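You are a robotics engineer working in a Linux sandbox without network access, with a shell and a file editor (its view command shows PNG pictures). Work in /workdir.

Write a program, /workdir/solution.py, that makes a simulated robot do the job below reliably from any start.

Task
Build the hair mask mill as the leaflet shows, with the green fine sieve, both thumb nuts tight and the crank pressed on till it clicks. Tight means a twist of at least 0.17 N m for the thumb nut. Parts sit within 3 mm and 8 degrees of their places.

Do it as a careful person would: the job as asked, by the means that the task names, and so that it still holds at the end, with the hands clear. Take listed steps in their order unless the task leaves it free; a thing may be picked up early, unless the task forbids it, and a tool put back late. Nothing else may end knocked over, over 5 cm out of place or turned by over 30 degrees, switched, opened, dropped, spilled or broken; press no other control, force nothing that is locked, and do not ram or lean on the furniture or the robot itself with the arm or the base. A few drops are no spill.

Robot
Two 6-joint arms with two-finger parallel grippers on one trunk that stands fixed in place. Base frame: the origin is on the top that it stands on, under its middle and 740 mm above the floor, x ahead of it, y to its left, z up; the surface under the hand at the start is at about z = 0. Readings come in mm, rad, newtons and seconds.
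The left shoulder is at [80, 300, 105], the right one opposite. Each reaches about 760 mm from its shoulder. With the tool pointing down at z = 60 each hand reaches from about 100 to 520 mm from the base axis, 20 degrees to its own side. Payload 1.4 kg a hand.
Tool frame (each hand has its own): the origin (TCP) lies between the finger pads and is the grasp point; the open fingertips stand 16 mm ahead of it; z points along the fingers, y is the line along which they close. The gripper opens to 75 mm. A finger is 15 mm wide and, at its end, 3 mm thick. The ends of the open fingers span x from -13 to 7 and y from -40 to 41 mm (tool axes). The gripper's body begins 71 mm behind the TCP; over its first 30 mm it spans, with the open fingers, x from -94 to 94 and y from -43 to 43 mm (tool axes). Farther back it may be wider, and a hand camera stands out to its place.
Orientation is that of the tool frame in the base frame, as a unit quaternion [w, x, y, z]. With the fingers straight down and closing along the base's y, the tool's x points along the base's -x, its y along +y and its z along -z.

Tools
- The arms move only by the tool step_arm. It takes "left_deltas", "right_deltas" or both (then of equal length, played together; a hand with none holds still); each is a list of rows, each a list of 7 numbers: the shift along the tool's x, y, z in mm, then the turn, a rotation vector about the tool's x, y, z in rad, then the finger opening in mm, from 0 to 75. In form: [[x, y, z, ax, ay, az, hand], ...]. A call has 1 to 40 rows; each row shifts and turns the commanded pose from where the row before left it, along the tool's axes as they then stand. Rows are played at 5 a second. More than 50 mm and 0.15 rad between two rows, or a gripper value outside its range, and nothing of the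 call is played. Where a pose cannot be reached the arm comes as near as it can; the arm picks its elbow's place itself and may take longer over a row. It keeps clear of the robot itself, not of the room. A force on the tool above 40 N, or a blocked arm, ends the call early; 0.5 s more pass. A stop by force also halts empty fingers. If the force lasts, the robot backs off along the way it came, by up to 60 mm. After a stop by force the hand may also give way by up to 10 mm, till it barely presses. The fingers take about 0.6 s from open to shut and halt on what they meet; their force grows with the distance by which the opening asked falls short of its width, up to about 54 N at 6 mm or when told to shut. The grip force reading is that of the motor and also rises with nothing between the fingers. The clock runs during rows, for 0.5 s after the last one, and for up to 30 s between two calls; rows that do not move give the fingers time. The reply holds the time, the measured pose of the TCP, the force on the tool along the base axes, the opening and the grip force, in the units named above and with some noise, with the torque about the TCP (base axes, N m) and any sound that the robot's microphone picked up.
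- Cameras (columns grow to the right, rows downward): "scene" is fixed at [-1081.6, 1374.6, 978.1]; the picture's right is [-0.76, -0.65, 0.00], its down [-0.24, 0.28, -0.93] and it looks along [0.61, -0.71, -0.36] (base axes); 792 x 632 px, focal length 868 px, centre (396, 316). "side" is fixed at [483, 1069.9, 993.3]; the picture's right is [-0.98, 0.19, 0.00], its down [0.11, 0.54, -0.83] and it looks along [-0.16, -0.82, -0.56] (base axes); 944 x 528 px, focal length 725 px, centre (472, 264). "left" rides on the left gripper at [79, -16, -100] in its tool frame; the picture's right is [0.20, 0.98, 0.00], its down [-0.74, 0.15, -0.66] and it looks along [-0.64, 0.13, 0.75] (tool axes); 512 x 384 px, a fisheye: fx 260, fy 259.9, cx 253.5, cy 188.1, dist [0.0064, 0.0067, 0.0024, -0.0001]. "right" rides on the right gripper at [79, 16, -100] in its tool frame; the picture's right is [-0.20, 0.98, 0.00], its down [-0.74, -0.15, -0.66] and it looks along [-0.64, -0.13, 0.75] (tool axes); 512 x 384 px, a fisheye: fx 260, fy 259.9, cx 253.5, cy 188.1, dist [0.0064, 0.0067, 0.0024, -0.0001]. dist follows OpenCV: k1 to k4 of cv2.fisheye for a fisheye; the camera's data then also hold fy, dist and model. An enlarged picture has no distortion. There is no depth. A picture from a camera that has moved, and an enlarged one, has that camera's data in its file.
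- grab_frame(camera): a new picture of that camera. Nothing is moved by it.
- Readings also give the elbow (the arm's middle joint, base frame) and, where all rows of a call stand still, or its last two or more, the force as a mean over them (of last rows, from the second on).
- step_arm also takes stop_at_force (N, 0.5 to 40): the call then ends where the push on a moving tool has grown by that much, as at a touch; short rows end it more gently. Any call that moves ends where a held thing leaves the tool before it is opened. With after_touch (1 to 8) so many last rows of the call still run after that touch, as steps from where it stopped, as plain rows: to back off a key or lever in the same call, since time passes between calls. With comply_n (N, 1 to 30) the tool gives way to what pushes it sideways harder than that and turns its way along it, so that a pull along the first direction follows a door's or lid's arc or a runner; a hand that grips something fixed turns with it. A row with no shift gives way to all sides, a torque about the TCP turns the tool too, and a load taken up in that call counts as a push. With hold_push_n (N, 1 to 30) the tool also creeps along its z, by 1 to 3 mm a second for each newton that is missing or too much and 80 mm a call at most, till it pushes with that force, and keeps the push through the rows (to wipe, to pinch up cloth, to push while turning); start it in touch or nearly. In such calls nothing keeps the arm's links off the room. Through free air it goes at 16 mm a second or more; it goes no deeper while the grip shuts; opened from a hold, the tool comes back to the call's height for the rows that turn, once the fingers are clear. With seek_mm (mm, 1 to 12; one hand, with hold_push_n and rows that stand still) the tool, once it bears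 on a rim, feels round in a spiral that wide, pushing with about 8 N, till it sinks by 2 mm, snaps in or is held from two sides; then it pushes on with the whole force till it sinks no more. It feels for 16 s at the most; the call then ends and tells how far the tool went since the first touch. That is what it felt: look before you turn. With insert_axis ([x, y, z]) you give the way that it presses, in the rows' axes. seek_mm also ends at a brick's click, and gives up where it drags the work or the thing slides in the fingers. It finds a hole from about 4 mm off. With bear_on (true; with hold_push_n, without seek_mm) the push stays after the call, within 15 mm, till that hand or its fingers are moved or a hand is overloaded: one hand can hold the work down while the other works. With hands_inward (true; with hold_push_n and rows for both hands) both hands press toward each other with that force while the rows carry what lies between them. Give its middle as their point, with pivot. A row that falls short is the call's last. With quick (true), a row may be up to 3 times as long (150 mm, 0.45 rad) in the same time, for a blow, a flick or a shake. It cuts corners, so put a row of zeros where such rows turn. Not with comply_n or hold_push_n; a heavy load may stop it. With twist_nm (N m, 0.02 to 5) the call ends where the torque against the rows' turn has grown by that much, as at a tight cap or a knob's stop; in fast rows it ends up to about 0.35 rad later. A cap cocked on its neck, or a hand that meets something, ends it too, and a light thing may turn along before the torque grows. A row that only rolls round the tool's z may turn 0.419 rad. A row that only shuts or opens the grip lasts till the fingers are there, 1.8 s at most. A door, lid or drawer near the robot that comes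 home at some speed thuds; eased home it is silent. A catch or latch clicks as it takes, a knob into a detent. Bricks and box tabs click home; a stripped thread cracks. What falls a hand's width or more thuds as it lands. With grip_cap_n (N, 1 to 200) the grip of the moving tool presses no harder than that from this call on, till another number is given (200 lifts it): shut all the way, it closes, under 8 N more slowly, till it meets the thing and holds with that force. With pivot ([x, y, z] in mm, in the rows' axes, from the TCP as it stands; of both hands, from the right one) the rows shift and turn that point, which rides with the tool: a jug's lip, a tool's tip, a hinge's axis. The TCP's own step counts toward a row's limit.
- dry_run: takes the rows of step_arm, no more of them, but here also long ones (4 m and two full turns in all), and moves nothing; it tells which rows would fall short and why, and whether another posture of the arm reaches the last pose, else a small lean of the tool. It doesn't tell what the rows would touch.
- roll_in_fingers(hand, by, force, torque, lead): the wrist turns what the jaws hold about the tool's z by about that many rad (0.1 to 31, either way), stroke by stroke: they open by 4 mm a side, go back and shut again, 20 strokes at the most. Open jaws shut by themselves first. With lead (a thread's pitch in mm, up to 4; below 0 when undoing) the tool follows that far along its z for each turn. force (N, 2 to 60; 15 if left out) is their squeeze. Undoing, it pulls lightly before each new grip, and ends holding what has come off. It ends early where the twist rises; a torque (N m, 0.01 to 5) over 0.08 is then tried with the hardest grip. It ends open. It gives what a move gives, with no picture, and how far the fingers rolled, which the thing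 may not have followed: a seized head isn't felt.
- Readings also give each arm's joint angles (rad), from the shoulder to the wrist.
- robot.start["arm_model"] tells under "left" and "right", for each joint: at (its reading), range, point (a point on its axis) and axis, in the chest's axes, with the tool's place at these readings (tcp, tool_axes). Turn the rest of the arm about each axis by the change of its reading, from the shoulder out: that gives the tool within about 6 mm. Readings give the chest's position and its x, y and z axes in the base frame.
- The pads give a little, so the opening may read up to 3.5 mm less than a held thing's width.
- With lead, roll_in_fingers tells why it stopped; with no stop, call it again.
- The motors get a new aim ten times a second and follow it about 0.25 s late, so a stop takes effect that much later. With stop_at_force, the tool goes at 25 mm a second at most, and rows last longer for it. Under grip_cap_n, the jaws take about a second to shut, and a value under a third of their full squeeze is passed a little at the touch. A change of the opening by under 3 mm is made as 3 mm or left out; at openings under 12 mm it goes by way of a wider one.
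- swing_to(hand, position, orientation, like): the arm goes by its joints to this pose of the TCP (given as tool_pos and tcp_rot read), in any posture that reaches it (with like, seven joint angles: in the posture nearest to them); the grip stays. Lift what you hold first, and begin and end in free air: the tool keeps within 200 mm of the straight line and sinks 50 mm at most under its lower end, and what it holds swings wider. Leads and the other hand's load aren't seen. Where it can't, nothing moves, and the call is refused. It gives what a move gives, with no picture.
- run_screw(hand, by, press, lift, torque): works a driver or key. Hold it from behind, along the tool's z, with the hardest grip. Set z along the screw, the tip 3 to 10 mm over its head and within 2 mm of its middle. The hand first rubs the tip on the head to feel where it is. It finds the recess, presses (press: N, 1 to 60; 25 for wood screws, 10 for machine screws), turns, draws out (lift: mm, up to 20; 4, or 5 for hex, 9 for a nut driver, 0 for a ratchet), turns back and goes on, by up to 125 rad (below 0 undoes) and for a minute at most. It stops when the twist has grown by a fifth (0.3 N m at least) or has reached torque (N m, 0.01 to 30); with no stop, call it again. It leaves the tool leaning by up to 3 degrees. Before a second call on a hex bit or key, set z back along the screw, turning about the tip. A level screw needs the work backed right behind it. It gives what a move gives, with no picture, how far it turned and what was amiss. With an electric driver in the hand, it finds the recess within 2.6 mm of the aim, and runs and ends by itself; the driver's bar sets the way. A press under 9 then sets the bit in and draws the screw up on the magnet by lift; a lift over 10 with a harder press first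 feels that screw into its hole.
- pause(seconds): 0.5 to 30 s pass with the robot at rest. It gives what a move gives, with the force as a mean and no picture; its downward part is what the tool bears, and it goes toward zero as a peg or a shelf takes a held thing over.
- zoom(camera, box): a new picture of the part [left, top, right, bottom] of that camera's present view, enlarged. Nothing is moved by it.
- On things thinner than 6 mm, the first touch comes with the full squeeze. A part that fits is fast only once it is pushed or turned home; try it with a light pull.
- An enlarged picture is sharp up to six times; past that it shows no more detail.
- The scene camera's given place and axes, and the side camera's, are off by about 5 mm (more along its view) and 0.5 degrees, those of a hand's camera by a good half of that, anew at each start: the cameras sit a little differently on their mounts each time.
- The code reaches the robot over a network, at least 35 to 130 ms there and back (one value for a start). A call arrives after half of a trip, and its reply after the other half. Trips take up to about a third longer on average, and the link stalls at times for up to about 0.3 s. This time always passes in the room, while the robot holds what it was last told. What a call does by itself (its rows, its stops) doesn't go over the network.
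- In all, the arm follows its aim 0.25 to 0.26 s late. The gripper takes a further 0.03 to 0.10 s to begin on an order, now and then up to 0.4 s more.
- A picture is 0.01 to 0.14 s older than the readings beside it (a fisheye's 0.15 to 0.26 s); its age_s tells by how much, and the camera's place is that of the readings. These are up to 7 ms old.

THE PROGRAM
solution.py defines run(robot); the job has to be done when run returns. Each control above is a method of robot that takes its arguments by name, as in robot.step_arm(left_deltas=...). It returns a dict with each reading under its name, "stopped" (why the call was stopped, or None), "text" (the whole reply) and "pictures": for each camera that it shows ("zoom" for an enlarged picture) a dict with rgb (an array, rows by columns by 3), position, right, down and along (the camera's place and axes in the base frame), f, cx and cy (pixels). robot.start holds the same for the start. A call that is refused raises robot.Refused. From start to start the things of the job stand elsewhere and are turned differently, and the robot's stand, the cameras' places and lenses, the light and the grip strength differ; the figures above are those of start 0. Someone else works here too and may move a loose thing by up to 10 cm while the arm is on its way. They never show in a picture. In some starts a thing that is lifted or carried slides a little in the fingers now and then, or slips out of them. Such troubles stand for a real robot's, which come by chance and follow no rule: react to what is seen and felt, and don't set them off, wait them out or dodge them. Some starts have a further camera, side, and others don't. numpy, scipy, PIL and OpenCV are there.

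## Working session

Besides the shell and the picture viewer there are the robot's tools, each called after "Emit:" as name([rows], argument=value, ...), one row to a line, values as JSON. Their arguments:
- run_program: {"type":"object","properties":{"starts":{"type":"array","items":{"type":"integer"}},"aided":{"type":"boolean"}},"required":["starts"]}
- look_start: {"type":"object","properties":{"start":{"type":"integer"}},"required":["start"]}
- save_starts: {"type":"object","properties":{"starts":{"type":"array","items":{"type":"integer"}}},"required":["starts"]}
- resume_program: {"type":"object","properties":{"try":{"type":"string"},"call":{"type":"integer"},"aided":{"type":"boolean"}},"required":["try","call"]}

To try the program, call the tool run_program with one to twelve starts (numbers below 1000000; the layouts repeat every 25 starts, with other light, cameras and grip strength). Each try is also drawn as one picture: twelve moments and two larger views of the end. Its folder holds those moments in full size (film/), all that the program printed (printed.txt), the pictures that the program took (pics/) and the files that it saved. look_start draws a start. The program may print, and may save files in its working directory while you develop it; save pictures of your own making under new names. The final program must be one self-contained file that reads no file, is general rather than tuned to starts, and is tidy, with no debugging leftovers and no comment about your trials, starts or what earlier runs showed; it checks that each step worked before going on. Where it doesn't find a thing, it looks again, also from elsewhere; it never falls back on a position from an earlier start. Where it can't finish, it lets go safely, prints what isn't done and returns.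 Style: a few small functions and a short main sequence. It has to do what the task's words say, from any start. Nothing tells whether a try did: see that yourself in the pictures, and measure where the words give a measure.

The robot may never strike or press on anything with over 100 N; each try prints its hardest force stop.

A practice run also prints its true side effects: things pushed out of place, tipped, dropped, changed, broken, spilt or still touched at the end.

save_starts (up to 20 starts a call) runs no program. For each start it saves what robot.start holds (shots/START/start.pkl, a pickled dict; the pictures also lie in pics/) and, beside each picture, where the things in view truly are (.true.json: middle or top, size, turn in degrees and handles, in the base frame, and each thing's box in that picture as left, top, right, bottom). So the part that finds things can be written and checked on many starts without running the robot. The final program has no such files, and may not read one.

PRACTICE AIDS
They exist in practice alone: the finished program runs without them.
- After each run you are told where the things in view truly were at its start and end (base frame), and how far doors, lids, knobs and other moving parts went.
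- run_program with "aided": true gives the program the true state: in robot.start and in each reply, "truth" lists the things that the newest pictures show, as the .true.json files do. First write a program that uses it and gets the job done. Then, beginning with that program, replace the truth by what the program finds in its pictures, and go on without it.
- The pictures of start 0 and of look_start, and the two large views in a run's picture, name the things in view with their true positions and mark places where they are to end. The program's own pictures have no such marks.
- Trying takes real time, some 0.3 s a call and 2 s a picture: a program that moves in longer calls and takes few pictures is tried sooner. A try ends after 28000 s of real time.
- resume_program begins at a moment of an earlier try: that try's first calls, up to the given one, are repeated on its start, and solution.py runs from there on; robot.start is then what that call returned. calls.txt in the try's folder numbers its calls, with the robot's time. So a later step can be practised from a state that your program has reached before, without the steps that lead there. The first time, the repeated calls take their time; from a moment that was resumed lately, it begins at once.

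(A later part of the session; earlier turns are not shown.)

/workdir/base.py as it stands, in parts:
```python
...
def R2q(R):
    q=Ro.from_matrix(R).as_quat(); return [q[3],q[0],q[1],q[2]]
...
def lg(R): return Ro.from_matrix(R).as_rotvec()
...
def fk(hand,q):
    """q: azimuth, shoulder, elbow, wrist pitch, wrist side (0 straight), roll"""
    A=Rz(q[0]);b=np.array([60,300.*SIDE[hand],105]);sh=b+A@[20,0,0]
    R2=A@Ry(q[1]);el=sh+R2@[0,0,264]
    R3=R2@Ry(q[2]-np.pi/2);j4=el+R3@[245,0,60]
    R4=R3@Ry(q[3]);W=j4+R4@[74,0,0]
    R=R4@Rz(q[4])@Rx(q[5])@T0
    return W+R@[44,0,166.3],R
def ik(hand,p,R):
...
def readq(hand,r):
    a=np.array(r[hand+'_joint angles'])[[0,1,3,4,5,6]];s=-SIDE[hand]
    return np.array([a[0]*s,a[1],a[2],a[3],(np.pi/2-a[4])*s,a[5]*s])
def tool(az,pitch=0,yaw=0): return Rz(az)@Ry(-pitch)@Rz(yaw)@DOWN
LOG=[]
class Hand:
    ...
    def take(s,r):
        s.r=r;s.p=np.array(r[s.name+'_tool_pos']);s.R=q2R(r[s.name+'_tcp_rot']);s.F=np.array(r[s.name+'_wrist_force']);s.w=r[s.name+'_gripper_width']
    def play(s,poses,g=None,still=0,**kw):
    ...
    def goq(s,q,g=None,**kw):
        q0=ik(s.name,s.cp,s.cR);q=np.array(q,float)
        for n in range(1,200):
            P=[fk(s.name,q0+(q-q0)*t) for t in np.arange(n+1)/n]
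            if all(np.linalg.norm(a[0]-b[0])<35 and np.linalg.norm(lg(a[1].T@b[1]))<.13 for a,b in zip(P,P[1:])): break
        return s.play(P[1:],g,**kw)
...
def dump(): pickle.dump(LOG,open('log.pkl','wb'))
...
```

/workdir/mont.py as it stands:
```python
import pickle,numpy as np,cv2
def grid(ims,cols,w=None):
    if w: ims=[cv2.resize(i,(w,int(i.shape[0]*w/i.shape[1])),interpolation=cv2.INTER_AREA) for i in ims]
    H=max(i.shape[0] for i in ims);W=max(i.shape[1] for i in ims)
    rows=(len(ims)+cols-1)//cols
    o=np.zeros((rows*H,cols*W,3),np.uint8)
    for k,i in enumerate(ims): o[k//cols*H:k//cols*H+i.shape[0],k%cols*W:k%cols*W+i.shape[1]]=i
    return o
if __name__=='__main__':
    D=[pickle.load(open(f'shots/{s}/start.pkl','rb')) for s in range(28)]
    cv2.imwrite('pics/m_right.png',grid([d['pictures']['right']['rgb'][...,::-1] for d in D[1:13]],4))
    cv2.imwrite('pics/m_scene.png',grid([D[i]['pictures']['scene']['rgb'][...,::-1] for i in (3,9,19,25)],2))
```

```bash
cd /workdir
cat base.py > solution.py && cat >> solution.py <<'E'
import os
def meas(h):
    q=readq(h.name,h.r);J=np.array([(fk(h.name,q+d*1e-4)[0]-fk(h.name,q)[0])/1e-4 for d in np.eye(6)]).T
    q=(q+ik(h.name,h.p,h.R))/2
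    return q+J.T@np.linalg.solve(J@J.T+np.eye(3)*100,h.p-fk(h.name,q)[0])
def run(robot):
    print(os.getcwd(),os.path.exists('/workdir/vis.py'),os.cpu_count(),time.time())
    h=Hand(robot,'right');rng=np.random.default_rng(1);D=[]
    def send(tag,us,still=0):
        q=meas(h);h.play([fk('right',u) for u in us],still=still)
        D.append(dict(tag=tag,us=np.array(us),q0=q,q1=meas(h),F=h.F,M=np.array(h.r['right_torque']),t=h.r['t'],p=h.p));return D[-1]['q1']
    p,R=np.array([380,-250,175.]),tool(.15,.3,.0)
    r=robot.swing_to(hand='right',position=p.tolist(),orientation=R2q(R));print(r['text']);h.take(r);h.cp,h.cR=p,R
    for pp,RR in ((p,R),(np.array([330,-120,170.]),tool(.6,.3,.7)),(np.array([400,-200,175.]),tool(.3,.35,-.6))):
        q0=ik('right',pp,RR);h.goq(q0,still=2)
        for rep in range(3):
            s=rng.choice([-1,1],6)
            for k in range(6):
                u=q0+np.radians(rng.uniform(-.4,.4,6))
                send('ilc',[u-s*np.radians(2.5)]*3+[u],still=4)
            for k in range(8):
                u=u+s*np.radians(rng.uniform(.05,.5,6))
                send('ramp',[u],still=4)
    LOG.append(D);dump();print(time.time())
E
```

```text
(no output)
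```

Emit:
run_program(starts=[14,19])

```text
start 14: the program crashed; ended at 7 s after 5 calls; force stops 0; side effects: none; picture: runs/010_start14/film.png
truly, at the start (base frame, mm): catch cup middle [216.0, -153.0, 29.0], turned 93.0 degrees; mill hopper middle [367.0, -453.0, 23.0], turned 11.0 degrees; fine sieve middle [456.0, -284.0, 13.0], turned 86.0 degrees; mill paddle middle [65.0, -418.0, 36.0], turned 119.0 degrees; bridge bar middle [145.0, 9.0, 5.0], turned -23.0 degrees; spacer ring middle [388.0, -551.0, 5.0], turned -28.0 degrees; thumb nut middle [529.0, -5.0, 7.0], turned 134.0 degrees; thumb nut middle [448.0, 30.0, 7.0], turned -102.0 degrees; crank middle [459.0, -69.0, 10.0], turned 109.0 degrees; green comb row middle [411.0, 269.0, 21.0], turned -90.0 degrees; blue comb row middle [411.0, 233.0, 21.0], turned -90.0 degrees; red comb row middle [411.0, 197.0, 21.0], turned -90.0 degrees; mill stand middle [331.0, -202.0, 70.0], turned -90.0 degrees; brush frame middle [423.0, 403.0, 4.0], turned 2.0 degrees; brush back middle [291.0, 212.0, 16.0], turned -90.0 degrees; yellow comb row middle [411.0, 161.0, 21.0], turned -90.0 degrees
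truly, at the end (base frame, mm): catch cup middle [216.0, -153.0, 29.0], turned 93.0 degrees; mill hopper middle [367.0, -453.0, 23.0], turned 11.0 degrees; fine sieve middle [456.0, -284.0, 13.0], turned 86.0 degrees; mill paddle middle [65.0, -418.0, 36.0], turned 119.0 degrees; bridge bar middle [145.0, 9.0, 5.0], turned -23.0 degrees; spacer ring middle [388.0, -551.0, 5.0], turned -28.0 degrees; thumb nut middle [529.0, -5.0, 7.0], turned 134.0 degrees; thumb nut middle [448.0, 30.0, 7.0], turned -102.0 degrees; crank middle [459.0, -69.0, 10.0], turned 109.0 degrees; green comb row middle [411.0, 269.0, 21.0], turned -90.0 degrees; blue comb row middle [411.0, 233.0, 21.0], turned -90.0 degrees; red comb row middle [411.0, 197.0, 21.0], turned -90.0 degrees; brush frame middle [423.0, 403.0, 4.0], turned 2.0 degrees; brush back middle [291.0, 212.0, 16.0], turned -90.0 degrees; yellow comb row middle [411.0, 161.0, 21.0], turned -90.0 degrees; mill stand middle [331.0, -202.0, 70.0], turned -90.0 degrees
/workdir/runs/010_start14 True 2 1798302481.6614192
t: 1.0
left_tool_pos: [398.0, 292.6, 128.4]
left_tcp_rot: [-0.005, -0.004, 1.0, -0.008]
left_wrist_force: [-0.4, -0.3, -0.6]
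left_torque: [0.0, -0.01, -0.02]
left_gripper_width: 75.0
left_grip_force: 0.1
left_joint angles: [0.012, 0.445, 0.0, 1.267, 1.44, 1.555, 0.017]
left_elbow: [194.0, 298.0, 343.2]
right_tool_pos: [374.9, -247.3, 184.3]
right_tcp_rot: [0.148, -0.072, 0.986, 0.018]
right_wrist_force: [1.9, -0.8, 5.2]
right_torque: [0.11, 0.14, 0.0]
right_gripper_width: 75.0
right_grip_force: 0.1
right_joint angles: [0.157, 0.098, 0.0, 1.477, 1.269, 1.559, 0.014]
right_elbow: [104.9, -292.9, 367.9]
chest position: [-0.2, 0.1, 105.0]
chest axes: [[1.0, 0.0, 0.0], [0.0, 1.0, 0.0], [0.0, 0.0, 1.0]]
Traceback (most recent call last):
  File "solution.py", line 98, in run
    send('ilc',[u-s*np.radians(2.5)]*3+[u],still=4)
    ~~~~^^^^^^^^^^^^^^^^^^^^^^^^^^^^^^^^^^^^^^^^^^^
  File "solution.py", line 88, in send
    q=meas(h);h.play([fk('right',u) for u in us],still=still)
              ~~~~~~^^^^^^^^^^^^^^^^^^^^^^^^^^^^^^^^^^^^^^^^^
  File "solution.py", line 50, in play
    r=s.robot.step_arm(**{s.name+'_deltas':rows[i:i+40]},**kw);s.take(r)
Refused: row 1 steps farther than a row can; nothing moved

start 19: the program crashed; ended at 7 s after 5 calls; force stops 0; side effects: none; picture: runs/010_start19/film.png
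truly, at the start (base frame, mm): catch cup middle [340.0, -308.0, 29.0], turned 7.0 degrees; mill hopper middle [387.0, -456.0, 23.0], turned -25.0 degrees; fine sieve middle [199.0, -444.0, 13.0], turned -18.0 degrees; mill paddle middle [460.0, -232.0, 36.0], turned -100.0 degrees; bridge bar middle [238.0, -111.0, 5.0], turned 98.0 degrees; spacer ring middle [371.0, -237.0, 5.0], turned 78.0 degrees; thumb nut middle [242.0, 143.0, 7.0], turned -70.0 degrees; thumb nut middle [344.0, 114.0, 7.0], turned 57.0 degrees; crank middle [484.0, -42.0, 10.0], turned -73.0 degrees; red comb row middle [411.0, 297.0, 21.0], turned -90.0 degrees; yellow comb row middle [411.0, 261.0, 21.0], turned -90.0 degrees; blue comb row middle [411.0, 333.0, 21.0], turned -90.0 degrees; green comb row middle [411.0, 369.0, 21.0], turned -90.0 degrees; thumb screw middle [396.0, 198.0, 16.0], turned -90.0 degrees; brush back middle [291.0, 312.0, 16.0], turned -90.0 degrees; coarse sieve middle [266.0, -252.0, 13.0], turned -90.0 degrees
truly, at the end (base frame, mm): catch cup middle [340.0, -308.0, 29.0], turned 7.0 degrees; mill hopper middle [387.0, -456.0, 23.0], turned -25.0 degrees; fine sieve middle [199.0, -444.0, 13.0], turned -18.0 degrees; mill paddle middle [460.0, -232.0, 36.0], turned -100.0 degrees; bridge bar middle [238.0, -111.0, 5.0], turned 98.0 degrees; spacer ring middle [371.0, -237.0, 5.0], turned 78.0 degrees; thumb nut middle [242.0, 143.0, 7.0], turned -70.0 degrees; thumb nut middle [344.0, 114.0, 7.0], turned 57.0 degrees; crank middle [484.0, -42.0, 10.0], turned -73.0 degrees; red comb row middle [411.0, 297.0, 21.0], turned -90.0 degrees; yellow comb row middle [411.0, 261.0, 21.0], turned -90.0 degrees; blue comb row middle [411.0, 333.0, 21.0],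 turned -90.0 degrees; green comb row middle [411.0, 369.0, 21.0], turned -90.0 degrees; thumb screw middle [396.0, 198.0, 16.0], turned -90.0 degrees; brush back middle [291.0, 312.0, 16.0], turned -90.0 degrees; coarse sieve middle [266.0, -252.0, 13.0], turned -90.0 degrees
/workdir/runs/010_start19 True 2 1798302481.7823772
t: 1.0
left_tool_pos: [398.9, 292.9, 113.0]
left_tcp_rot: [-0.003, -0.004, 1.0, -0.006]
left_wrist_force: [0.2, 0.1, 0.1]
left_torque: [0.0, 0.04, 0.0]
left_gripper_width: 75.0
left_grip_force: 0.1
left_joint angles: [0.012, 0.44, 0.0, 1.333, 1.374, 1.557, 0.019]
left_elbow: [192.9, 298.2, 344.1]
right_tool_pos: [374.2, -249.6, 183.3]
right_tcp_rot: [0.145, -0.065, 0.987, 0.016]
right_wrist_force: [2.5, -0.1, 5.0]
right_torque: [0.01, 0.07, -0.08]
right_gripper_width: 75.0
right_grip_force: 0.1
right_joint angles: [0.152, 0.096, 0.0, 1.482, 1.271, 1.564, 0.021]
right_elbow: [104.8, -293.1, 368.1]
chest position: [-0.1, -0.1, 105.1]
chest axes: [[1.0, 0.0, 0.0], [0.0, 1.0, 0.0], [0.0, 0.0, 1.0]]
head pan, tilt: [-0.229, 0.841]
Traceback (most recent call last):
  File "solution.py", line 98, in run
    send('ilc',[u-s*np.radians(2.5)]*3+[u],still=4)
    ~~~~^^^^^^^^^^^^^^^^^^^^^^^^^^^^^^^^^^^^^^^^^^^
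  File "solution.py", line 88, in send
    q=meas(h);h.play([fk('right',u) for u in us],still=still)
              ~~~~~~^^^^^^^^^^^^^^^^^^^^^^^^^^^^^^^^^^^^^^^^^
  File "solution.py", line 50, in play
    r=s.robot.step_arm(**{s.name+'_deltas':rows[i:i+40]},**kw);s.take(r)
Refused: row 1 steps farther than a row can; nothing moved
```

```bash
cd /workdir && sed -i 's/send(.ilc.,\[u-s\*np.radians(2.5)\]\*3+\[u\],still=4)/send("ilc",[u-s*np.radians(1.25)]+[u-s*np.radians(2.5)]*3+[u-s*np.radians(1.25),u],still=4)/; s/print(r\[.text.\]);//' solution.py && grep -n ilc solution.py
```

```text
98:                send("ilc",[u-s*np.radians(1.25)]+[u-s*np.radians(2.5)]*3+[u-s*np.radians(1.25),u],still=4)
```

Emit:
run_program(starts=[14,19])

```text
start 14: the program crashed; ended at 204 s after 103 calls; force stops 0; side effects: none; picture: runs/011_start14/film.png
truly, at the start (base frame, mm): catch cup middle [216.0, -153.0, 29.0], turned 93.0 degrees; mill hopper middle [367.0, -453.0, 23.0], turned 11.0 degrees; fine sieve middle [456.0, -284.0, 13.0], turned 86.0 degrees; mill paddle middle [65.0, -418.0, 36.0], turned 119.0 degrees; bridge bar middle [145.0, 9.0, 5.0], turned -23.0 degrees; spacer ring middle [388.0, -551.0, 5.0], turned -28.0 degrees; thumb nut middle [529.0, -5.0, 7.0], turned 134.0 degrees; thumb nut middle [448.0, 30.0, 7.0], turned -102.0 degrees; crank middle [459.0, -69.0, 10.0], turned 109.0 degrees; green comb row middle [411.0, 269.0, 21.0], turned -90.0 degrees; blue comb row middle [411.0, 233.0, 21.0], turned -90.0 degrees; red comb row middle [411.0, 197.0, 21.0], turned -90.0 degrees; mill stand middle [331.0, -202.0, 70.0], turned -90.0 degrees; brush frame middle [423.0, 403.0, 4.0], turned 2.0 degrees; brush back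 middle [291.0, 212.0, 16.0], turned -90.0 degrees; yellow comb row middle [411.0, 161.0, 21.0], turned -90.0 degrees
truly, at the end (base frame, mm): catch cup middle [216.0, -153.0, 29.0], turned 93.0 degrees; mill hopper middle [367.0, -453.0, 23.0], turned 11.0 degrees; fine sieve middle [456.0, -284.0, 13.0], turned 86.0 degrees; mill paddle middle [65.0, -418.0, 36.0], turned 119.0 degrees; bridge bar middle [145.0, 9.0, 5.0], turned -23.0 degrees; spacer ring middle [388.0, -551.0, 5.0], turned -28.0 degrees; thumb nut middle [529.0, -5.0, 7.0], turned 134.0 degrees; thumb nut middle [448.0, 30.0, 7.0], turned -102.0 degrees; crank middle [459.0, -69.0, 10.0], turned 109.0 degrees; green comb row middle [411.0, 269.0, 21.0], turned -90.0 degrees; blue comb row middle [411.0, 233.0, 21.0], turned -90.0 degrees; red comb row middle [411.0, 197.0, 21.0], turned -90.0 degrees; brush frame middle [423.0, 403.0, 4.0], turned 2.0 degrees; brush back middle [291.0, 212.0, 16.0], turned -90.0 degrees; yellow comb row middle [411.0, 161.0, 21.0], turned -90.0 degrees; mill stand middle [331.0, -202.0, 70.0], turned -90.0 degrees
/workdir/runs/011_start14 True 2 1798302532.1456945
Traceback (most recent call last):
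  File "solution.py", line 98, in run
    send("ilc",[u-s*np.radians(1.25)]+[u-s*np.radians(2.5)]*3+[u-s*np.radians(1.25),u],still=4)
    ~~~~^^^^^^^^^^^^^^^^^^^^^^^^^^^^^^^^^^^^^^^^^^^^^^^^^^^^^^^^^^^^^^^^^^^^^^^^^^^^^^^^^^^^^^^
  File "solution.py", line 88, in send
    q=meas(h);h.play([fk('right',u) for u in us],still=still)
              ~~~~~~^^^^^^^^^^^^^^^^^^^^^^^^^^^^^^^^^^^^^^^^^
  File "solution.py", line 50, in play
    r=s.robot.step_arm(**{s.name+'_deltas':rows[i:i+40]},**kw);s.take(r)
Refused: row 1 steps farther than a row can; nothing moved

start 19: the program crashed; ended at 202 s after 103 calls; force stops 0; side effects: none; picture: runs/011_start19/film.png
truly, at the start (base frame, mm): catch cup middle [340.0, -308.0, 29.0], turned 7.0 degrees; mill hopper middle [387.0, -456.0, 23.0], turned -25.0 degrees; fine sieve middle [199.0, -444.0, 13.0], turned -18.0 degrees; mill paddle middle [460.0, -232.0, 36.0], turned -100.0 degrees; bridge bar middle [238.0, -111.0, 5.0], turned 98.0 degrees; spacer ring middle [371.0, -237.0, 5.0], turned 78.0 degrees; thumb nut middle [242.0, 143.0, 7.0], turned -70.0 degrees; thumb nut middle [344.0, 114.0, 7.0], turned 57.0 degrees; crank middle [484.0, -42.0, 10.0], turned -73.0 degrees; red comb row middle [411.0, 297.0, 21.0], turned -90.0 degrees; yellow comb row middle [411.0, 261.0, 21.0], turned -90.0 degrees; blue comb row middle [411.0, 333.0, 21.0], turned -90.0 degrees; green comb row middle [411.0, 369.0, 21.0], turned -90.0 degrees; thumb screw middle [396.0, 198.0, 16.0], turned -90.0 degrees; brush back middle [291.0, 312.0, 16.0], turned -90.0 degrees; coarse sieve middle [266.0, -252.0, 13.0], turned -90.0 degrees
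truly, at the end (base frame, mm): catch cup middle [340.0, -308.0, 29.0], turned 7.0 degrees; mill hopper middle [387.0, -456.0, 23.0], turned -25.0 degrees; fine sieve middle [199.0, -444.0, 13.0], turned -18.0 degrees; mill paddle middle [460.0, -232.0, 36.0], turned -100.0 degrees; bridge bar middle [238.0, -111.0, 5.0], turned 98.0 degrees; spacer ring middle [371.0, -237.0, 5.0], turned 78.0 degrees; thumb nut middle [242.0, 143.0, 7.0], turned -70.0 degrees; thumb nut middle [344.0, 114.0, 7.0], turned 57.0 degrees; crank middle [484.0, -42.0, 10.0], turned -73.0 degrees; red comb row middle [411.0, 297.0, 21.0], turned -90.0 degrees; yellow comb row middle [411.0, 261.0, 21.0], turned -90.0 degrees; blue comb row middle [411.0, 333.0, 21.0], turned -90.0 degrees; green comb row middle [411.0, 369.0, 21.0], turned -90.0 degrees; thumb screw middle [396.0, 198.0, 16.0], turned -90.0 degrees; brush back middle [291.0, 312.0, 16.0], turned -90.0 degrees; mill stand middle [331.0, -102.0, 70.0], turned -90.0 degrees
/workdir/runs/011_start19 True 2 1798302528.5207627
Traceback (most recent call last):
  File "solution.py", line 98, in run
    send("ilc",[u-s*np.radians(1.25)]+[u-s*np.radians(2.5)]*3+[u-s*np.radians(1.25),u],still=4)
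    ~~~~^^^^^^^^^^^^^^^^^^^^^^^^^^^^^^^^^^^^^^^^^^^^^^^^^^^^^^^^^^^^^^^^^^^^^^^^^^^^^^^^^^^^^^^
  File "solution.py", line 88, in send
    q=meas(h);h.play([fk('right',u) for u in us],still=still)
              ~~~~~~^^^^^^^^^^^^^^^^^^^^^^^^^^^^^^^^^^^^^^^^^
  File "solution.py", line 50, in play
    r=s.robot.step_arm(**{s.name+'_deltas':rows[i:i+40]},**kw);s.take(r)
Refused: row 1 steps farther than a row can; nothing moved
```

```bash
cd /workdir && python3 - <<'E'
s=open('solution.py').read()
s=s.replace('def run(robot):','def run(robot):\n    try: run2(robot)\n    finally: dump()\ndef run2(robot):')
s=s.replace("D=[]\n","D=[];LOG.append(D)\n").replace("LOG.append(D);dump();","")
s=s.replace("[u-s*np.radians(1.25)]+[u-s*np.radians(2.5)]*3","[u-s*np.radians(.5)]+[u-s*np.radians(2.5)]*3")
open('solution.py','w').write(s)
E
sed -n '/^def run/,$p' solution.py
```

```text
def run(robot):
    try: run2(robot)
    finally: dump()
def run2(robot):
    print(os.getcwd(),os.path.exists('/workdir/vis.py'),os.cpu_count(),time.time())
    h=Hand(robot,'right');rng=np.random.default_rng(1);D=[];LOG.append(D)
    def send(tag,us,still=0):
        q=meas(h);h.play([fk('right',u) for u in us],still=still)
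        D.append(dict(tag=tag,us=np.array(us),q0=q,q1=meas(h),F=h.F,M=np.array(h.r['right_torque']),t=h.r['t'],p=h.p));return D[-1]['q1']
    p,R=np.array([380,-250,175.]),tool(.15,.3,.0)
    r=robot.swing_to(hand='right',position=p.tolist(),orientation=R2q(R));h.take(r);h.cp,h.cR=p,R
    for pp,RR in ((p,R),(np.array([330,-120,170.]),tool(.6,.3,.7)),(np.array([400,-200,175.]),tool(.3,.35,-.6))):
        q0=ik('right',pp,RR);h.goq(q0,still=2)
        for rep in range(3):
            s=rng.choice([-1,1],6)
            for k in range(6):
                u=q0+np.radians(rng.uniform(-.4,.4,6))
                send("ilc",[u-s*np.radians(.5)]+[u-s*np.radians(2.5)]*3+[u-s*np.radians(1.25),u],still=4)
            for k in range(8):
                u=u+s*np.radians(rng.uniform(.05,.5,6))
                send('ramp',[u],still=4)
    print(time.time())
```

Emit:
run_program(starts=[14,19])

```text
start 14: the program crashed; ended at 204 s after 103 calls; force stops 0; side effects: none; picture: runs/012_start14/film.png
truly, at the start (base frame, mm): catch cup middle [216.0, -153.0, 29.0], turned 93.0 degrees; mill hopper middle [367.0, -453.0, 23.0], turned 11.0 degrees; fine sieve middle [456.0, -284.0, 13.0], turned 86.0 degrees; mill paddle middle [65.0, -418.0, 36.0], turned 119.0 degrees; bridge bar middle [145.0, 9.0, 5.0], turned -23.0 degrees; spacer ring middle [388.0, -551.0, 5.0], turned -28.0 degrees; thumb nut middle [529.0, -5.0, 7.0], turned 134.0 degrees; thumb nut middle [448.0, 30.0, 7.0], turned -102.0 degrees; crank middle [459.0, -69.0, 10.0], turned 109.0 degrees; green comb row middle [411.0, 269.0, 21.0], turned -90.0 degrees; blue comb row middle [411.0, 233.0, 21.0], turned -90.0 degrees; red comb row middle [411.0, 197.0, 21.0], turned -90.0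 degrees; mill stand middle [331.0, -202.0, 70.0], turned -90.0 degrees; brush frame middle [423.0, 403.0, 4.0], turned 2.0 degrees; brush back middle [291.0, 212.0, 16.0], turned -90.0 degrees; yellow comb row middle [411.0, 161.0, 21.0], turned -90.0 degrees
truly, at the end (base frame, mm): catch cup middle [216.0, -153.0, 29.0], turned 93.0 degrees; mill hopper middle [367.0, -453.0, 23.0], turned 11.0 degrees; fine sieve middle [456.0, -284.0, 13.0], turned 86.0 degrees; mill paddle middle [65.0, -418.0, 36.0], turned 119.0 degrees; bridge bar middle [145.0, 9.0, 5.0], turned -23.0 degrees; spacer ring middle [388.0, -551.0, 5.0], turned -28.0 degrees; thumb nut middle [529.0, -5.0, 7.0], turned 134.0 degrees; thumb nut middle [448.0, 30.0, 7.0], turned -102.0 degrees; crank middle [459.0, -69.0, 10.0], turned 109.0 degrees; green comb row middle [411.0, 269.0, 21.0], turned -90.0 degrees; blue comb row middle [411.0, 233.0, 21.0], turned -90.0 degrees; red comb row middle [411.0, 197.0, 21.0], turned -90.0 degrees; brush frame middle [423.0, 403.0, 4.0], turned 2.0 degrees; brush back middle [291.0, 212.0, 16.0], turned -90.0 degrees; yellow comb row middle [411.0, 161.0, 21.0], turned -90.0 degrees; mill stand middle [332.0, -202.0, 70.0], turned -91.0 degrees
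/workdir/runs/012_start14 True 2 1798302771.5739186
Traceback (most recent call last):
  File "solution.py", line 85, in run
    try: run2(robot)
         ~~~~^^^^^^^
  File "solution.py", line 101, in run2
    send("ilc",[u-s*np.radians(.5)]+[u-s*np.radians(2.5)]*3+[u-s*np.radians(1.25),u],still=4)
    ~~~~^^^^^^^^^^^^^^^^^^^^^^^^^^^^^^^^^^^^^^^^^^^^^^^^^^^^^^^^^^^^^^^^^^^^^^^^^^^^^^^^^^^^^
  File "solution.py", line 91, in send
    q=meas(h);h.play([fk('right',u) for u in us],still=still)
              ~~~~~~^^^^^^^^^^^^^^^^^^^^^^^^^^^^^^^^^^^^^^^^^
  File "solution.py", line 50, in play
    r=s.robot.step_arm(**{s.name+'_deltas':rows[i:i+40]},**kw);s.take(r)
Refused: row 1 steps farther than a row can; nothing moved

start 19: the program crashed; ended at 202 s after 103 calls; force stops 0; side effects: none; picture: runs/012_start19/film.png
truly, at the start (base frame, mm): catch cup middle [340.0, -308.0, 29.0], turned 7.0 degrees; mill hopper middle [387.0, -456.0, 23.0], turned -25.0 degrees; fine sieve middle [199.0, -444.0, 13.0], turned -18.0 degrees; mill paddle middle [460.0, -232.0, 36.0], turned -100.0 degrees; bridge bar middle [238.0, -111.0, 5.0], turned 98.0 degrees; spacer ring middle [371.0, -237.0, 5.0], turned 78.0 degrees; thumb nut middle [242.0, 143.0, 7.0], turned -70.0 degrees; thumb nut middle [344.0, 114.0, 7.0], turned 57.0 degrees; crank middle [484.0, -42.0, 10.0], turned -73.0 degrees; red comb row middle [411.0, 297.0, 21.0], turned -90.0 degrees; yellow comb row middle [411.0, 261.0, 21.0], turned -90.0 degrees; blue comb row middle [411.0, 333.0, 21.0], turned -90.0 degrees; green comb row middle [411.0, 369.0, 21.0], turned -90.0 degrees; thumb screw middle [396.0, 198.0, 16.0], turned -90.0 degrees; brush back middle [291.0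, 312.0, 16.0], turned -90.0 degrees; coarse sieve middle [266.0, -252.0, 13.0], turned -90.0 degrees
truly, at the end (base frame, mm): catch cup middle [340.0, -308.0, 29.0], turned 7.0 degrees; mill hopper middle [387.0, -456.0, 23.0], turned -25.0 degrees; fine sieve middle [199.0, -444.0, 13.0], turned -18.0 degrees; mill paddle middle [460.0, -232.0, 36.0], turned -100.0 degrees; bridge bar middle [238.0, -111.0, 5.0], turned 98.0 degrees; spacer ring middle [371.0, -237.0, 5.0], turned 78.0 degrees; thumb nut middle [242.0, 143.0, 7.0], turned -70.0 degrees; thumb nut middle [344.0, 114.0, 7.0], turned 57.0 degrees; crank middle [484.0, -42.0, 10.0], turned -73.0 degrees; red comb row middle [411.0, 297.0, 21.0], turned -90.0 degrees; yellow comb row middle [411.0, 261.0, 21.0], turned -90.0 degrees; blue comb row middle [411.0, 333.0, 21.0], turned -90.0 degrees; green comb row middle [411.0, 369.0, 21.0], turned -90.0 degrees; thumb screw middle [396.0, 198.0, 16.0], turned -90.0 degrees; brush back middle [291.0, 312.0, 16.0], turned -90.0 degrees; mill stand middle [331.0, -102.0, 70.0], turned -90.0 degrees
/workdir/runs/012_start19 True 2 1798302770.9366667
Traceback (most recent call last):
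  File "solution.py", line 85, in run
    try: run2(robot)
         ~~~~^^^^^^^
  File "solution.py", line 101, in run2
    send("ilc",[u-s*np.radians(.5)]+[u-s*np.radians(2.5)]*3+[u-s*np.radians(1.25),u],still=4)
    ~~~~^^^^^^^^^^^^^^^^^^^^^^^^^^^^^^^^^^^^^^^^^^^^^^^^^^^^^^^^^^^^^^^^^^^^^^^^^^^^^^^^^^^^^
  File "solution.py", line 91, in send
    q=meas(h);h.play([fk('right',u) for u in us],still=still)
              ~~~~~~^^^^^^^^^^^^^^^^^^^^^^^^^^^^^^^^^^^^^^^^^
  File "solution.py", line 50, in play
    r=s.robot.step_arm(**{s.name+'_deltas':rows[i:i+40]},**kw);s.take(r)
Refused: row 1 steps farther than a row can; nothing moved
```

```bash
cd /workdir && cat > an1.py <<'E'
import pickle,numpy as np,sys
from base import *
np.set_printoptions(precision=2,suppress=True,linewidth=220,sign=' ')
for f in ('012_start14','012_start19'):
    D=pickle.load(open(f'runs/{f}/log.pkl','rb'))[0]
    print(f)
    for g in range(0,len(D)-13,14):
        d=D[g:g+14];s=np.sign(d[0]['us'][-1]-d[0]['us'][-2])
        E=np.degrees([(x['us'][-1]-x['q1'])*s for x in d])
        print('s',s.astype(int),'ilc mean',E[1:6].mean(0),'sd',E[1:6].std(0),'ramp mean',E[6:].mean(0),'sd',E[6:].std(0))
    d=D[14:28];s=np.sign(d[0]['us'][-1]-d[0]['us'][-2])
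    for x in d: print(x['tag'],np.degrees((x['us'][-1]-x['q1'])*s),np.degrees((x['q1']-x['q0'])*s))
    # stiffness
    A=[];B=[]
    for x in D:
        q=x['q1'];p,R=fk('right',q);J=np.array([np.r_[(fk('right',q+e*1e-5)[0]-p)/1e-2,lg(fk('right',q+e*1e-5)[1]@R.T)/1e-5] for e in np.eye(6)]).T
        A.append(x['us'][-1]-q);B.append(J.T@np.r_[x['F'],x['M']])
    A=np.array(A);B=np.array(B)
    for j in range(6):
        k=np.polyfit(A[:,j],B[:,j],1);print(j+1,'K',k,'res',np.std(B[:,j]-np.polyval(k,A[:,j])).round(3))
E
python3 an1.py
```

```text
012_start14
s [-1  1  1  1 -1 -1] ilc mean [ 0.29  0.84  1.07  0.63  0.87  0.74] sd [ 0.07  0.09  0.17  0.15  0.1   0.08] ramp mean [ 0.33  0.88  0.81  0.58  0.84  0.67] sd [ 0.1   0.21  0.18  0.15  0.08  0.11]
s [-1 -1 -1 -1  1 -1] ilc mean [ 0.24  1.38  0.86  1.08  0.79  0.6 ] sd [ 0.12  0.1   0.12  0.1   0.15  0.16] ramp mean [ 0.3   1.12  1.13  0.84  0.73  0.6 ] sd [ 0.06  0.17  0.1   0.17  0.14  0.16]
s [-1 -1  1  1 -1 -1] ilc mean [ 0.32  1.28  0.98  0.69  0.93  0.56] sd [ 0.11  0.14  0.09  0.1   0.11  0.11] ramp mean [ 0.38  1.25  0.77  0.73  0.87  0.59] sd [ 0.08  0.12  0.18  0.15  0.08  0.1 ]
s [ 1  1 -1 -1  1 -1] ilc mean [ 0.36  0.77  1.14  0.89  0.83  0.69] sd [ 0.13  0.18  0.23  0.2   0.17  0.16] ramp mean [ 0.35  0.93  1.23  0.83  0.74  0.73] sd [ 0.06  0.11  0.2   0.14  0.11  0.09]
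s [ 1 -1 -1  1  1 -1] ilc mean [ 0.34  1.1   1.29  0.75  0.76  0.71] sd [ 0.05  0.19  0.19  0.16  0.13  0.1 ] ramp mean [ 0.33  1.11  1.19  0.67  0.74  0.67] sd [ 0.1   0.17  0.19  0.16  0.18  0.1 ]
s [-1  1  1  1 -1 -1] ilc mean [ 0.34  0.85  0.9   0.71  0.93  0.61] sd [ 0.08  0.21  0.29  0.21  0.1   0.15] ramp mean [ 0.35  0.92  0.69  0.75  0.85  0.51] sd [ 0.07  0.16  0.21  0.15  0.12  0.1 ]
s [-1 -1 -1 -1 -1  1] ilc mean [ 0.36  1.31  1.14  0.91  0.69  0.58] sd [ 0.05  0.14  0.16  0.1   0.15  0.08] ramp mean [ 0.37  1.26  1.03  0.89  0.87  0.7 ] sd [ 0.06  0.16  0.16  0.17  0.14  0.09]
ilc [ 0.49  1.24  0.9   1.02  0.97  0.91] [-2.27  1.01  1.19  0.78 -0.19 -3.24]
ilc [ 0.42  1.43  0.86  1.03  0.99  0.78] [ 0.54 -0.55  0.05 -0.59  0.29  0.12]
ilc [ 0.21  1.38  0.66  1.27  0.84  0.73] [-0.4   0.05 -0.14  0.07  0.06  0.24]
ilc [ 0.09  1.48  0.97  1.01  0.66  0.32] [ 0.01  0.22  0.14  0.48 -0.05 -0.04]
ilc [ 0.34  1.42  0.8   1.09  0.87  0.64] [-0.01  0.15  0.07 -0.36  0.12 -0.08]
ilc [ 0.16  1.19  1.01  1.    0.58  0.53] [ 0.27 -0.34 -0.49  0.14  0.12  0.18]
ramp [ 0.26  1.07  1.13  0.74  0.74  0.83] [-0.    0.25  0.06  0.44  0.03  0.01]
ramp [ 0.39  1.06  1.24  0.72  0.8   0.75] [ 0.36  0.41  0.3   0.42  0.25  0.55]
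ramp [ 0.4   0.84  1.26  0.63  0.87  0.52] [ 0.35  0.5   0.07  0.36  0.08  0.34]
ramp [ 0.21  1.26  1.02  1.    0.55  0.32] [ 0.47 -0.02  0.42  0.02  0.61  0.31]
ramp [ 0.27  1.25  1.16  1.04  0.56  0.54] [ 0.42  0.24  0.04  0.39  0.09  0.17]
ramp [ 0.29  1.31  0.96  1.06  0.64  0.48] [ 0.12  0.17  0.36  0.41  0.15  0.55]
ramp [ 0.25  1.27  1.03  0.86  0.68  0.58] [ 0.37  0.4   0.22  0.4   0.19  0.37]
ramp [ 0.34  0.89  1.21  0.65  0.99  0.76] [ 0.05  0.87  0.21  0.42  0.03  0.04]
1 K [-59.11  -0.05] res 0.208
2 K [-23.54   0.18] res 0.868
3 K [-79.89  -0.14] res 0.759
4 K [-45.11  -0.01] res 0.766
5 K [-8.86  0.08] res 0.128
6 K [-7.95  0.03] res 0.056
012_start19
s [-1  1  1  1 -1 -1] ilc mean [ 0.37  0.88  0.66  0.76  0.73  0.82] sd [ 0.18  0.27  0.33  0.35  0.13  0.16] ramp mean [ 0.46  0.94  0.95  0.68  0.73  0.83] sd [ 0.06  0.1   0.19  0.11  0.09  0.11]
s [-1 -1 -1 -1  1 -1] ilc mean [ 0.29  1.2   1.04  0.94  0.8   0.72] sd [ 0.11  0.16  0.3   0.33  0.09  0.18] ramp mean [ 0.55  1.36  1.    0.97  0.85  0.8 ] sd [ 0.09  0.19  0.14  0.19  0.11  0.14]
s [-1 -1  1  1 -1 -1] ilc mean [ 0.5   1.39  0.88  0.86  0.77  1.  ] sd [ 0.07  0.1   0.35  0.15  0.11  0.15] ramp mean [ 0.55  1.16  0.32  0.96  0.79  0.85] sd [ 0.08  0.15  0.12  0.15  0.11  0.09]
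s [ 1  1 -1 -1  1 -1] ilc mean [ 0.34  0.96  1.09  1.02  0.88  0.91] sd [ 0.11  0.09  0.16  0.25  0.13  0.11] ramp mean [ 0.51  1.09  1.32  0.85  0.84  0.86] sd [ 0.06  0.08  0.14  0.08  0.12  0.11]
s [ 1 -1 -1  1  1 -1] ilc mean [ 0.53  1.28  0.93  0.84  0.74  0.88] sd [ 0.04  0.08  0.19  0.23  0.06  0.1 ] ramp mean [ 0.47  1.24  1.13  0.87  0.87  0.92] sd [ 0.1   0.18  0.11  0.09  0.11  0.13]
s [-1  1  1  1 -1 -1] ilc mean [ 0.37  1.04  0.48  1.01  0.81  0.79] sd [ 0.17  0.21  0.32  0.16  0.17  0.16] ramp mean [ 0.48  0.93  0.66  0.97  0.88  0.77] sd [ 0.07  0.15  0.19  0.11  0.12  0.09]
s [-1 -1 -1 -1 -1  1] ilc mean [ 0.27  1.45  1.01  1.03  0.74  0.92] sd [ 0.11  0.29  0.26  0.2   0.16  0.09] ramp mean [ 0.43  1.5   0.93  1.06  0.78  0.91] sd [ 0.08  0.09  0.17  0.15  0.12  0.11]
ilc [ 0.63  1.4   1.1   0.83  1.01  1.09] [-2.25  0.39  1.04  0.56 -0.04 -3.45]
ilc [ 0.19  0.99  1.07  0.7   0.88  0.57] [ 0.91  0.04  0.05 -0.44  0.44  0.51]
ilc [ 0.35  1.09  1.49  0.47  0.81  0.94] [-0.78 -0.1  -0.76  0.54 -0.01 -0.19]
ilc [ 0.24  1.4   0.55  1.43  0.78  0.59] [ 0.01  0.    1.38 -0.75 -0.2  -0.1 ]
ilc [ 0.19  1.37  0.99  1.03  0.63  0.57] [ 0.28  0.12 -0.53  0.13  0.48  0.27]
ilc [ 0.48  1.13  1.12  1.09  0.87  0.94] [-0.19 -0.33 -0.41 -0.02 -0.41 -0.29]
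ramp [ 0.52  1.26  0.94  0.83  0.76  0.78] [ 0.06  0.01  0.35  0.45  0.3   0.46]
ramp [ 0.58  1.53  1.04  0.88  0.85  0.83] [ 0.42  0.12  0.31  0.34  0.23  0.41]
ramp [ 0.69  0.99  1.13  0.63  0.96  0.68] [ 0.25  0.82 -0.01  0.52  0.03  0.26]
ramp [ 0.38  1.47  1.08  1.02  0.81  0.68] [ 0.59 -0.07  0.23  0.01  0.43  0.12]
ramp [ 0.65  1.21  1.19  0.97  0.93  0.83] [ 0.22  0.49  0.07  0.48 -0.01  0.23]
ramp [ 0.45  1.36  1.04  0.97  0.73  0.6 ] [ 0.33  0.08  0.31  0.43  0.43  0.72]
ramp [ 0.55  1.64  0.73  1.19  0.72  0.88] [ 0.24  0.08  0.59 -0.04  0.23  0.2 ]
ramp [ 0.56  1.45  0.84  1.26  1.03  1.08] [ 0.13  0.68  0.28  0.15  0.03  0.02]
1 K [-54.46  -0.08] res 0.22
2 K [-21.16   0.16] res 0.753
3 K [-68.12  -0.19] res 0.878
4 K [-33.98   0.02] res 0.797
5 K [-10.59   0.08] res 0.156
6 K [-6.42  0.04] res 0.062
```

```bash
cd /workdir
python3 -c "
import pickle,cv2
from mont import grid
L=pickle.load(open('runs/006_start1/log.pkl','rb'))
F=[l for l in L if 'fing' in l['tag'] or 'open' in l['tag'] or 'g' in l['tag']]
print([(i,l['tag'],l['hand'][0],l['pic']['rgb'].shape[0],round(l['pic']['f']),l['r'][l['hand']+'_gripper_width']) for i,l in enumerate(L)])
"
```

```text
[(0, 'survey', 'r', 384, 260, 74.9), (1, 'survey', 'r', 384, 260, 74.9), (2, 'survey', 'r', 384, 260, 74.9), (3, 'survey', 'r', 384, 260, 74.9), (4, 'stand', 'r', 384, 260, 74.9), (5, 'stand', 'r', 384, 260, 74.9), (6, 'stand', 'r', 384, 260, 74.9), (7, 'stand', 'r', 384, 260, 74.9), (8, 'stand', 'r', 384, 260, 74.9), (9, 'stand', 'r', 384, 260, 74.9), (10, 'stand', 'r', 384, 260, 74.9), (11, 'stand', 'r', 384, 260, 74.9), (12, 'stand', 'r', 384, 260, 74.9), (13, 'stand', 'r', 384, 260, 74.9), (14, 'g75', 'r', 384, 260, 74.9), (15, 'g40', 'r', 384, 260, 40.0), (16, 'g20', 'r', 384, 260, 19.8), (17, 'g0',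 'r', 384, 260, 0.0), (18, 'z', 'r', 512, 817, 0.0), (19, 'survey', 'l', 384, 260, 74.9), (20, 'survey', 'l', 384, 260, 74.9), (21, 'survey', 'l', 384, 260, 74.9), (22, 'survey', 'l', 384, 260, 74.9), (23, 'stand', 'l', 384, 260, 74.9), (24, 'stand', 'l', 384, 260, 74.9), (25, 'stand', 'l', 384, 260, 74.9), (26, 'stand', 'l', 384, 260, 74.9), (27, 'stand', 'l', 384, 260, 74.9), (28, 'stand', 'l', 384, 260, 74.9), (29, 'stand', 'l', 384, 260, 74.9), (30, 'stand', 'l', 384, 260, 74.9), (31, 'stand', 'l', 384, 260, 74.9), (32, 'stand', 'l', 384, 260, 74.9), (33, 'g75', 'l', 384, 260, 74.9), (34, 'g40', 'l', 384, 260, 40.0), (35, 'g20', 'l', 384, 260, 19.8), (36, 'g0', 'l', 384, 260, 0.0), (37, 'z', 'l', 512, 817, 0.0)]
```

```bash
cd /workdir && python3 -c "
import pickle,cv2,numpy as np
from mont import grid
L=pickle.load(open('runs/006_start1/log.pkl','rb'))
ims=[cv2.resize(L[i]['pic']['rgb'][...,::-1],(683,512)) for i in (14,15,16,18)]
ims[3]=L[18]['pic']['rgb'][...,::-1]
ims=[(255*(i/255.)**.6).astype(np.uint8) for i in ims]
cv2.imwrite('pics/a.png',grid(ims,2))
"
```

```text
(no output)
```

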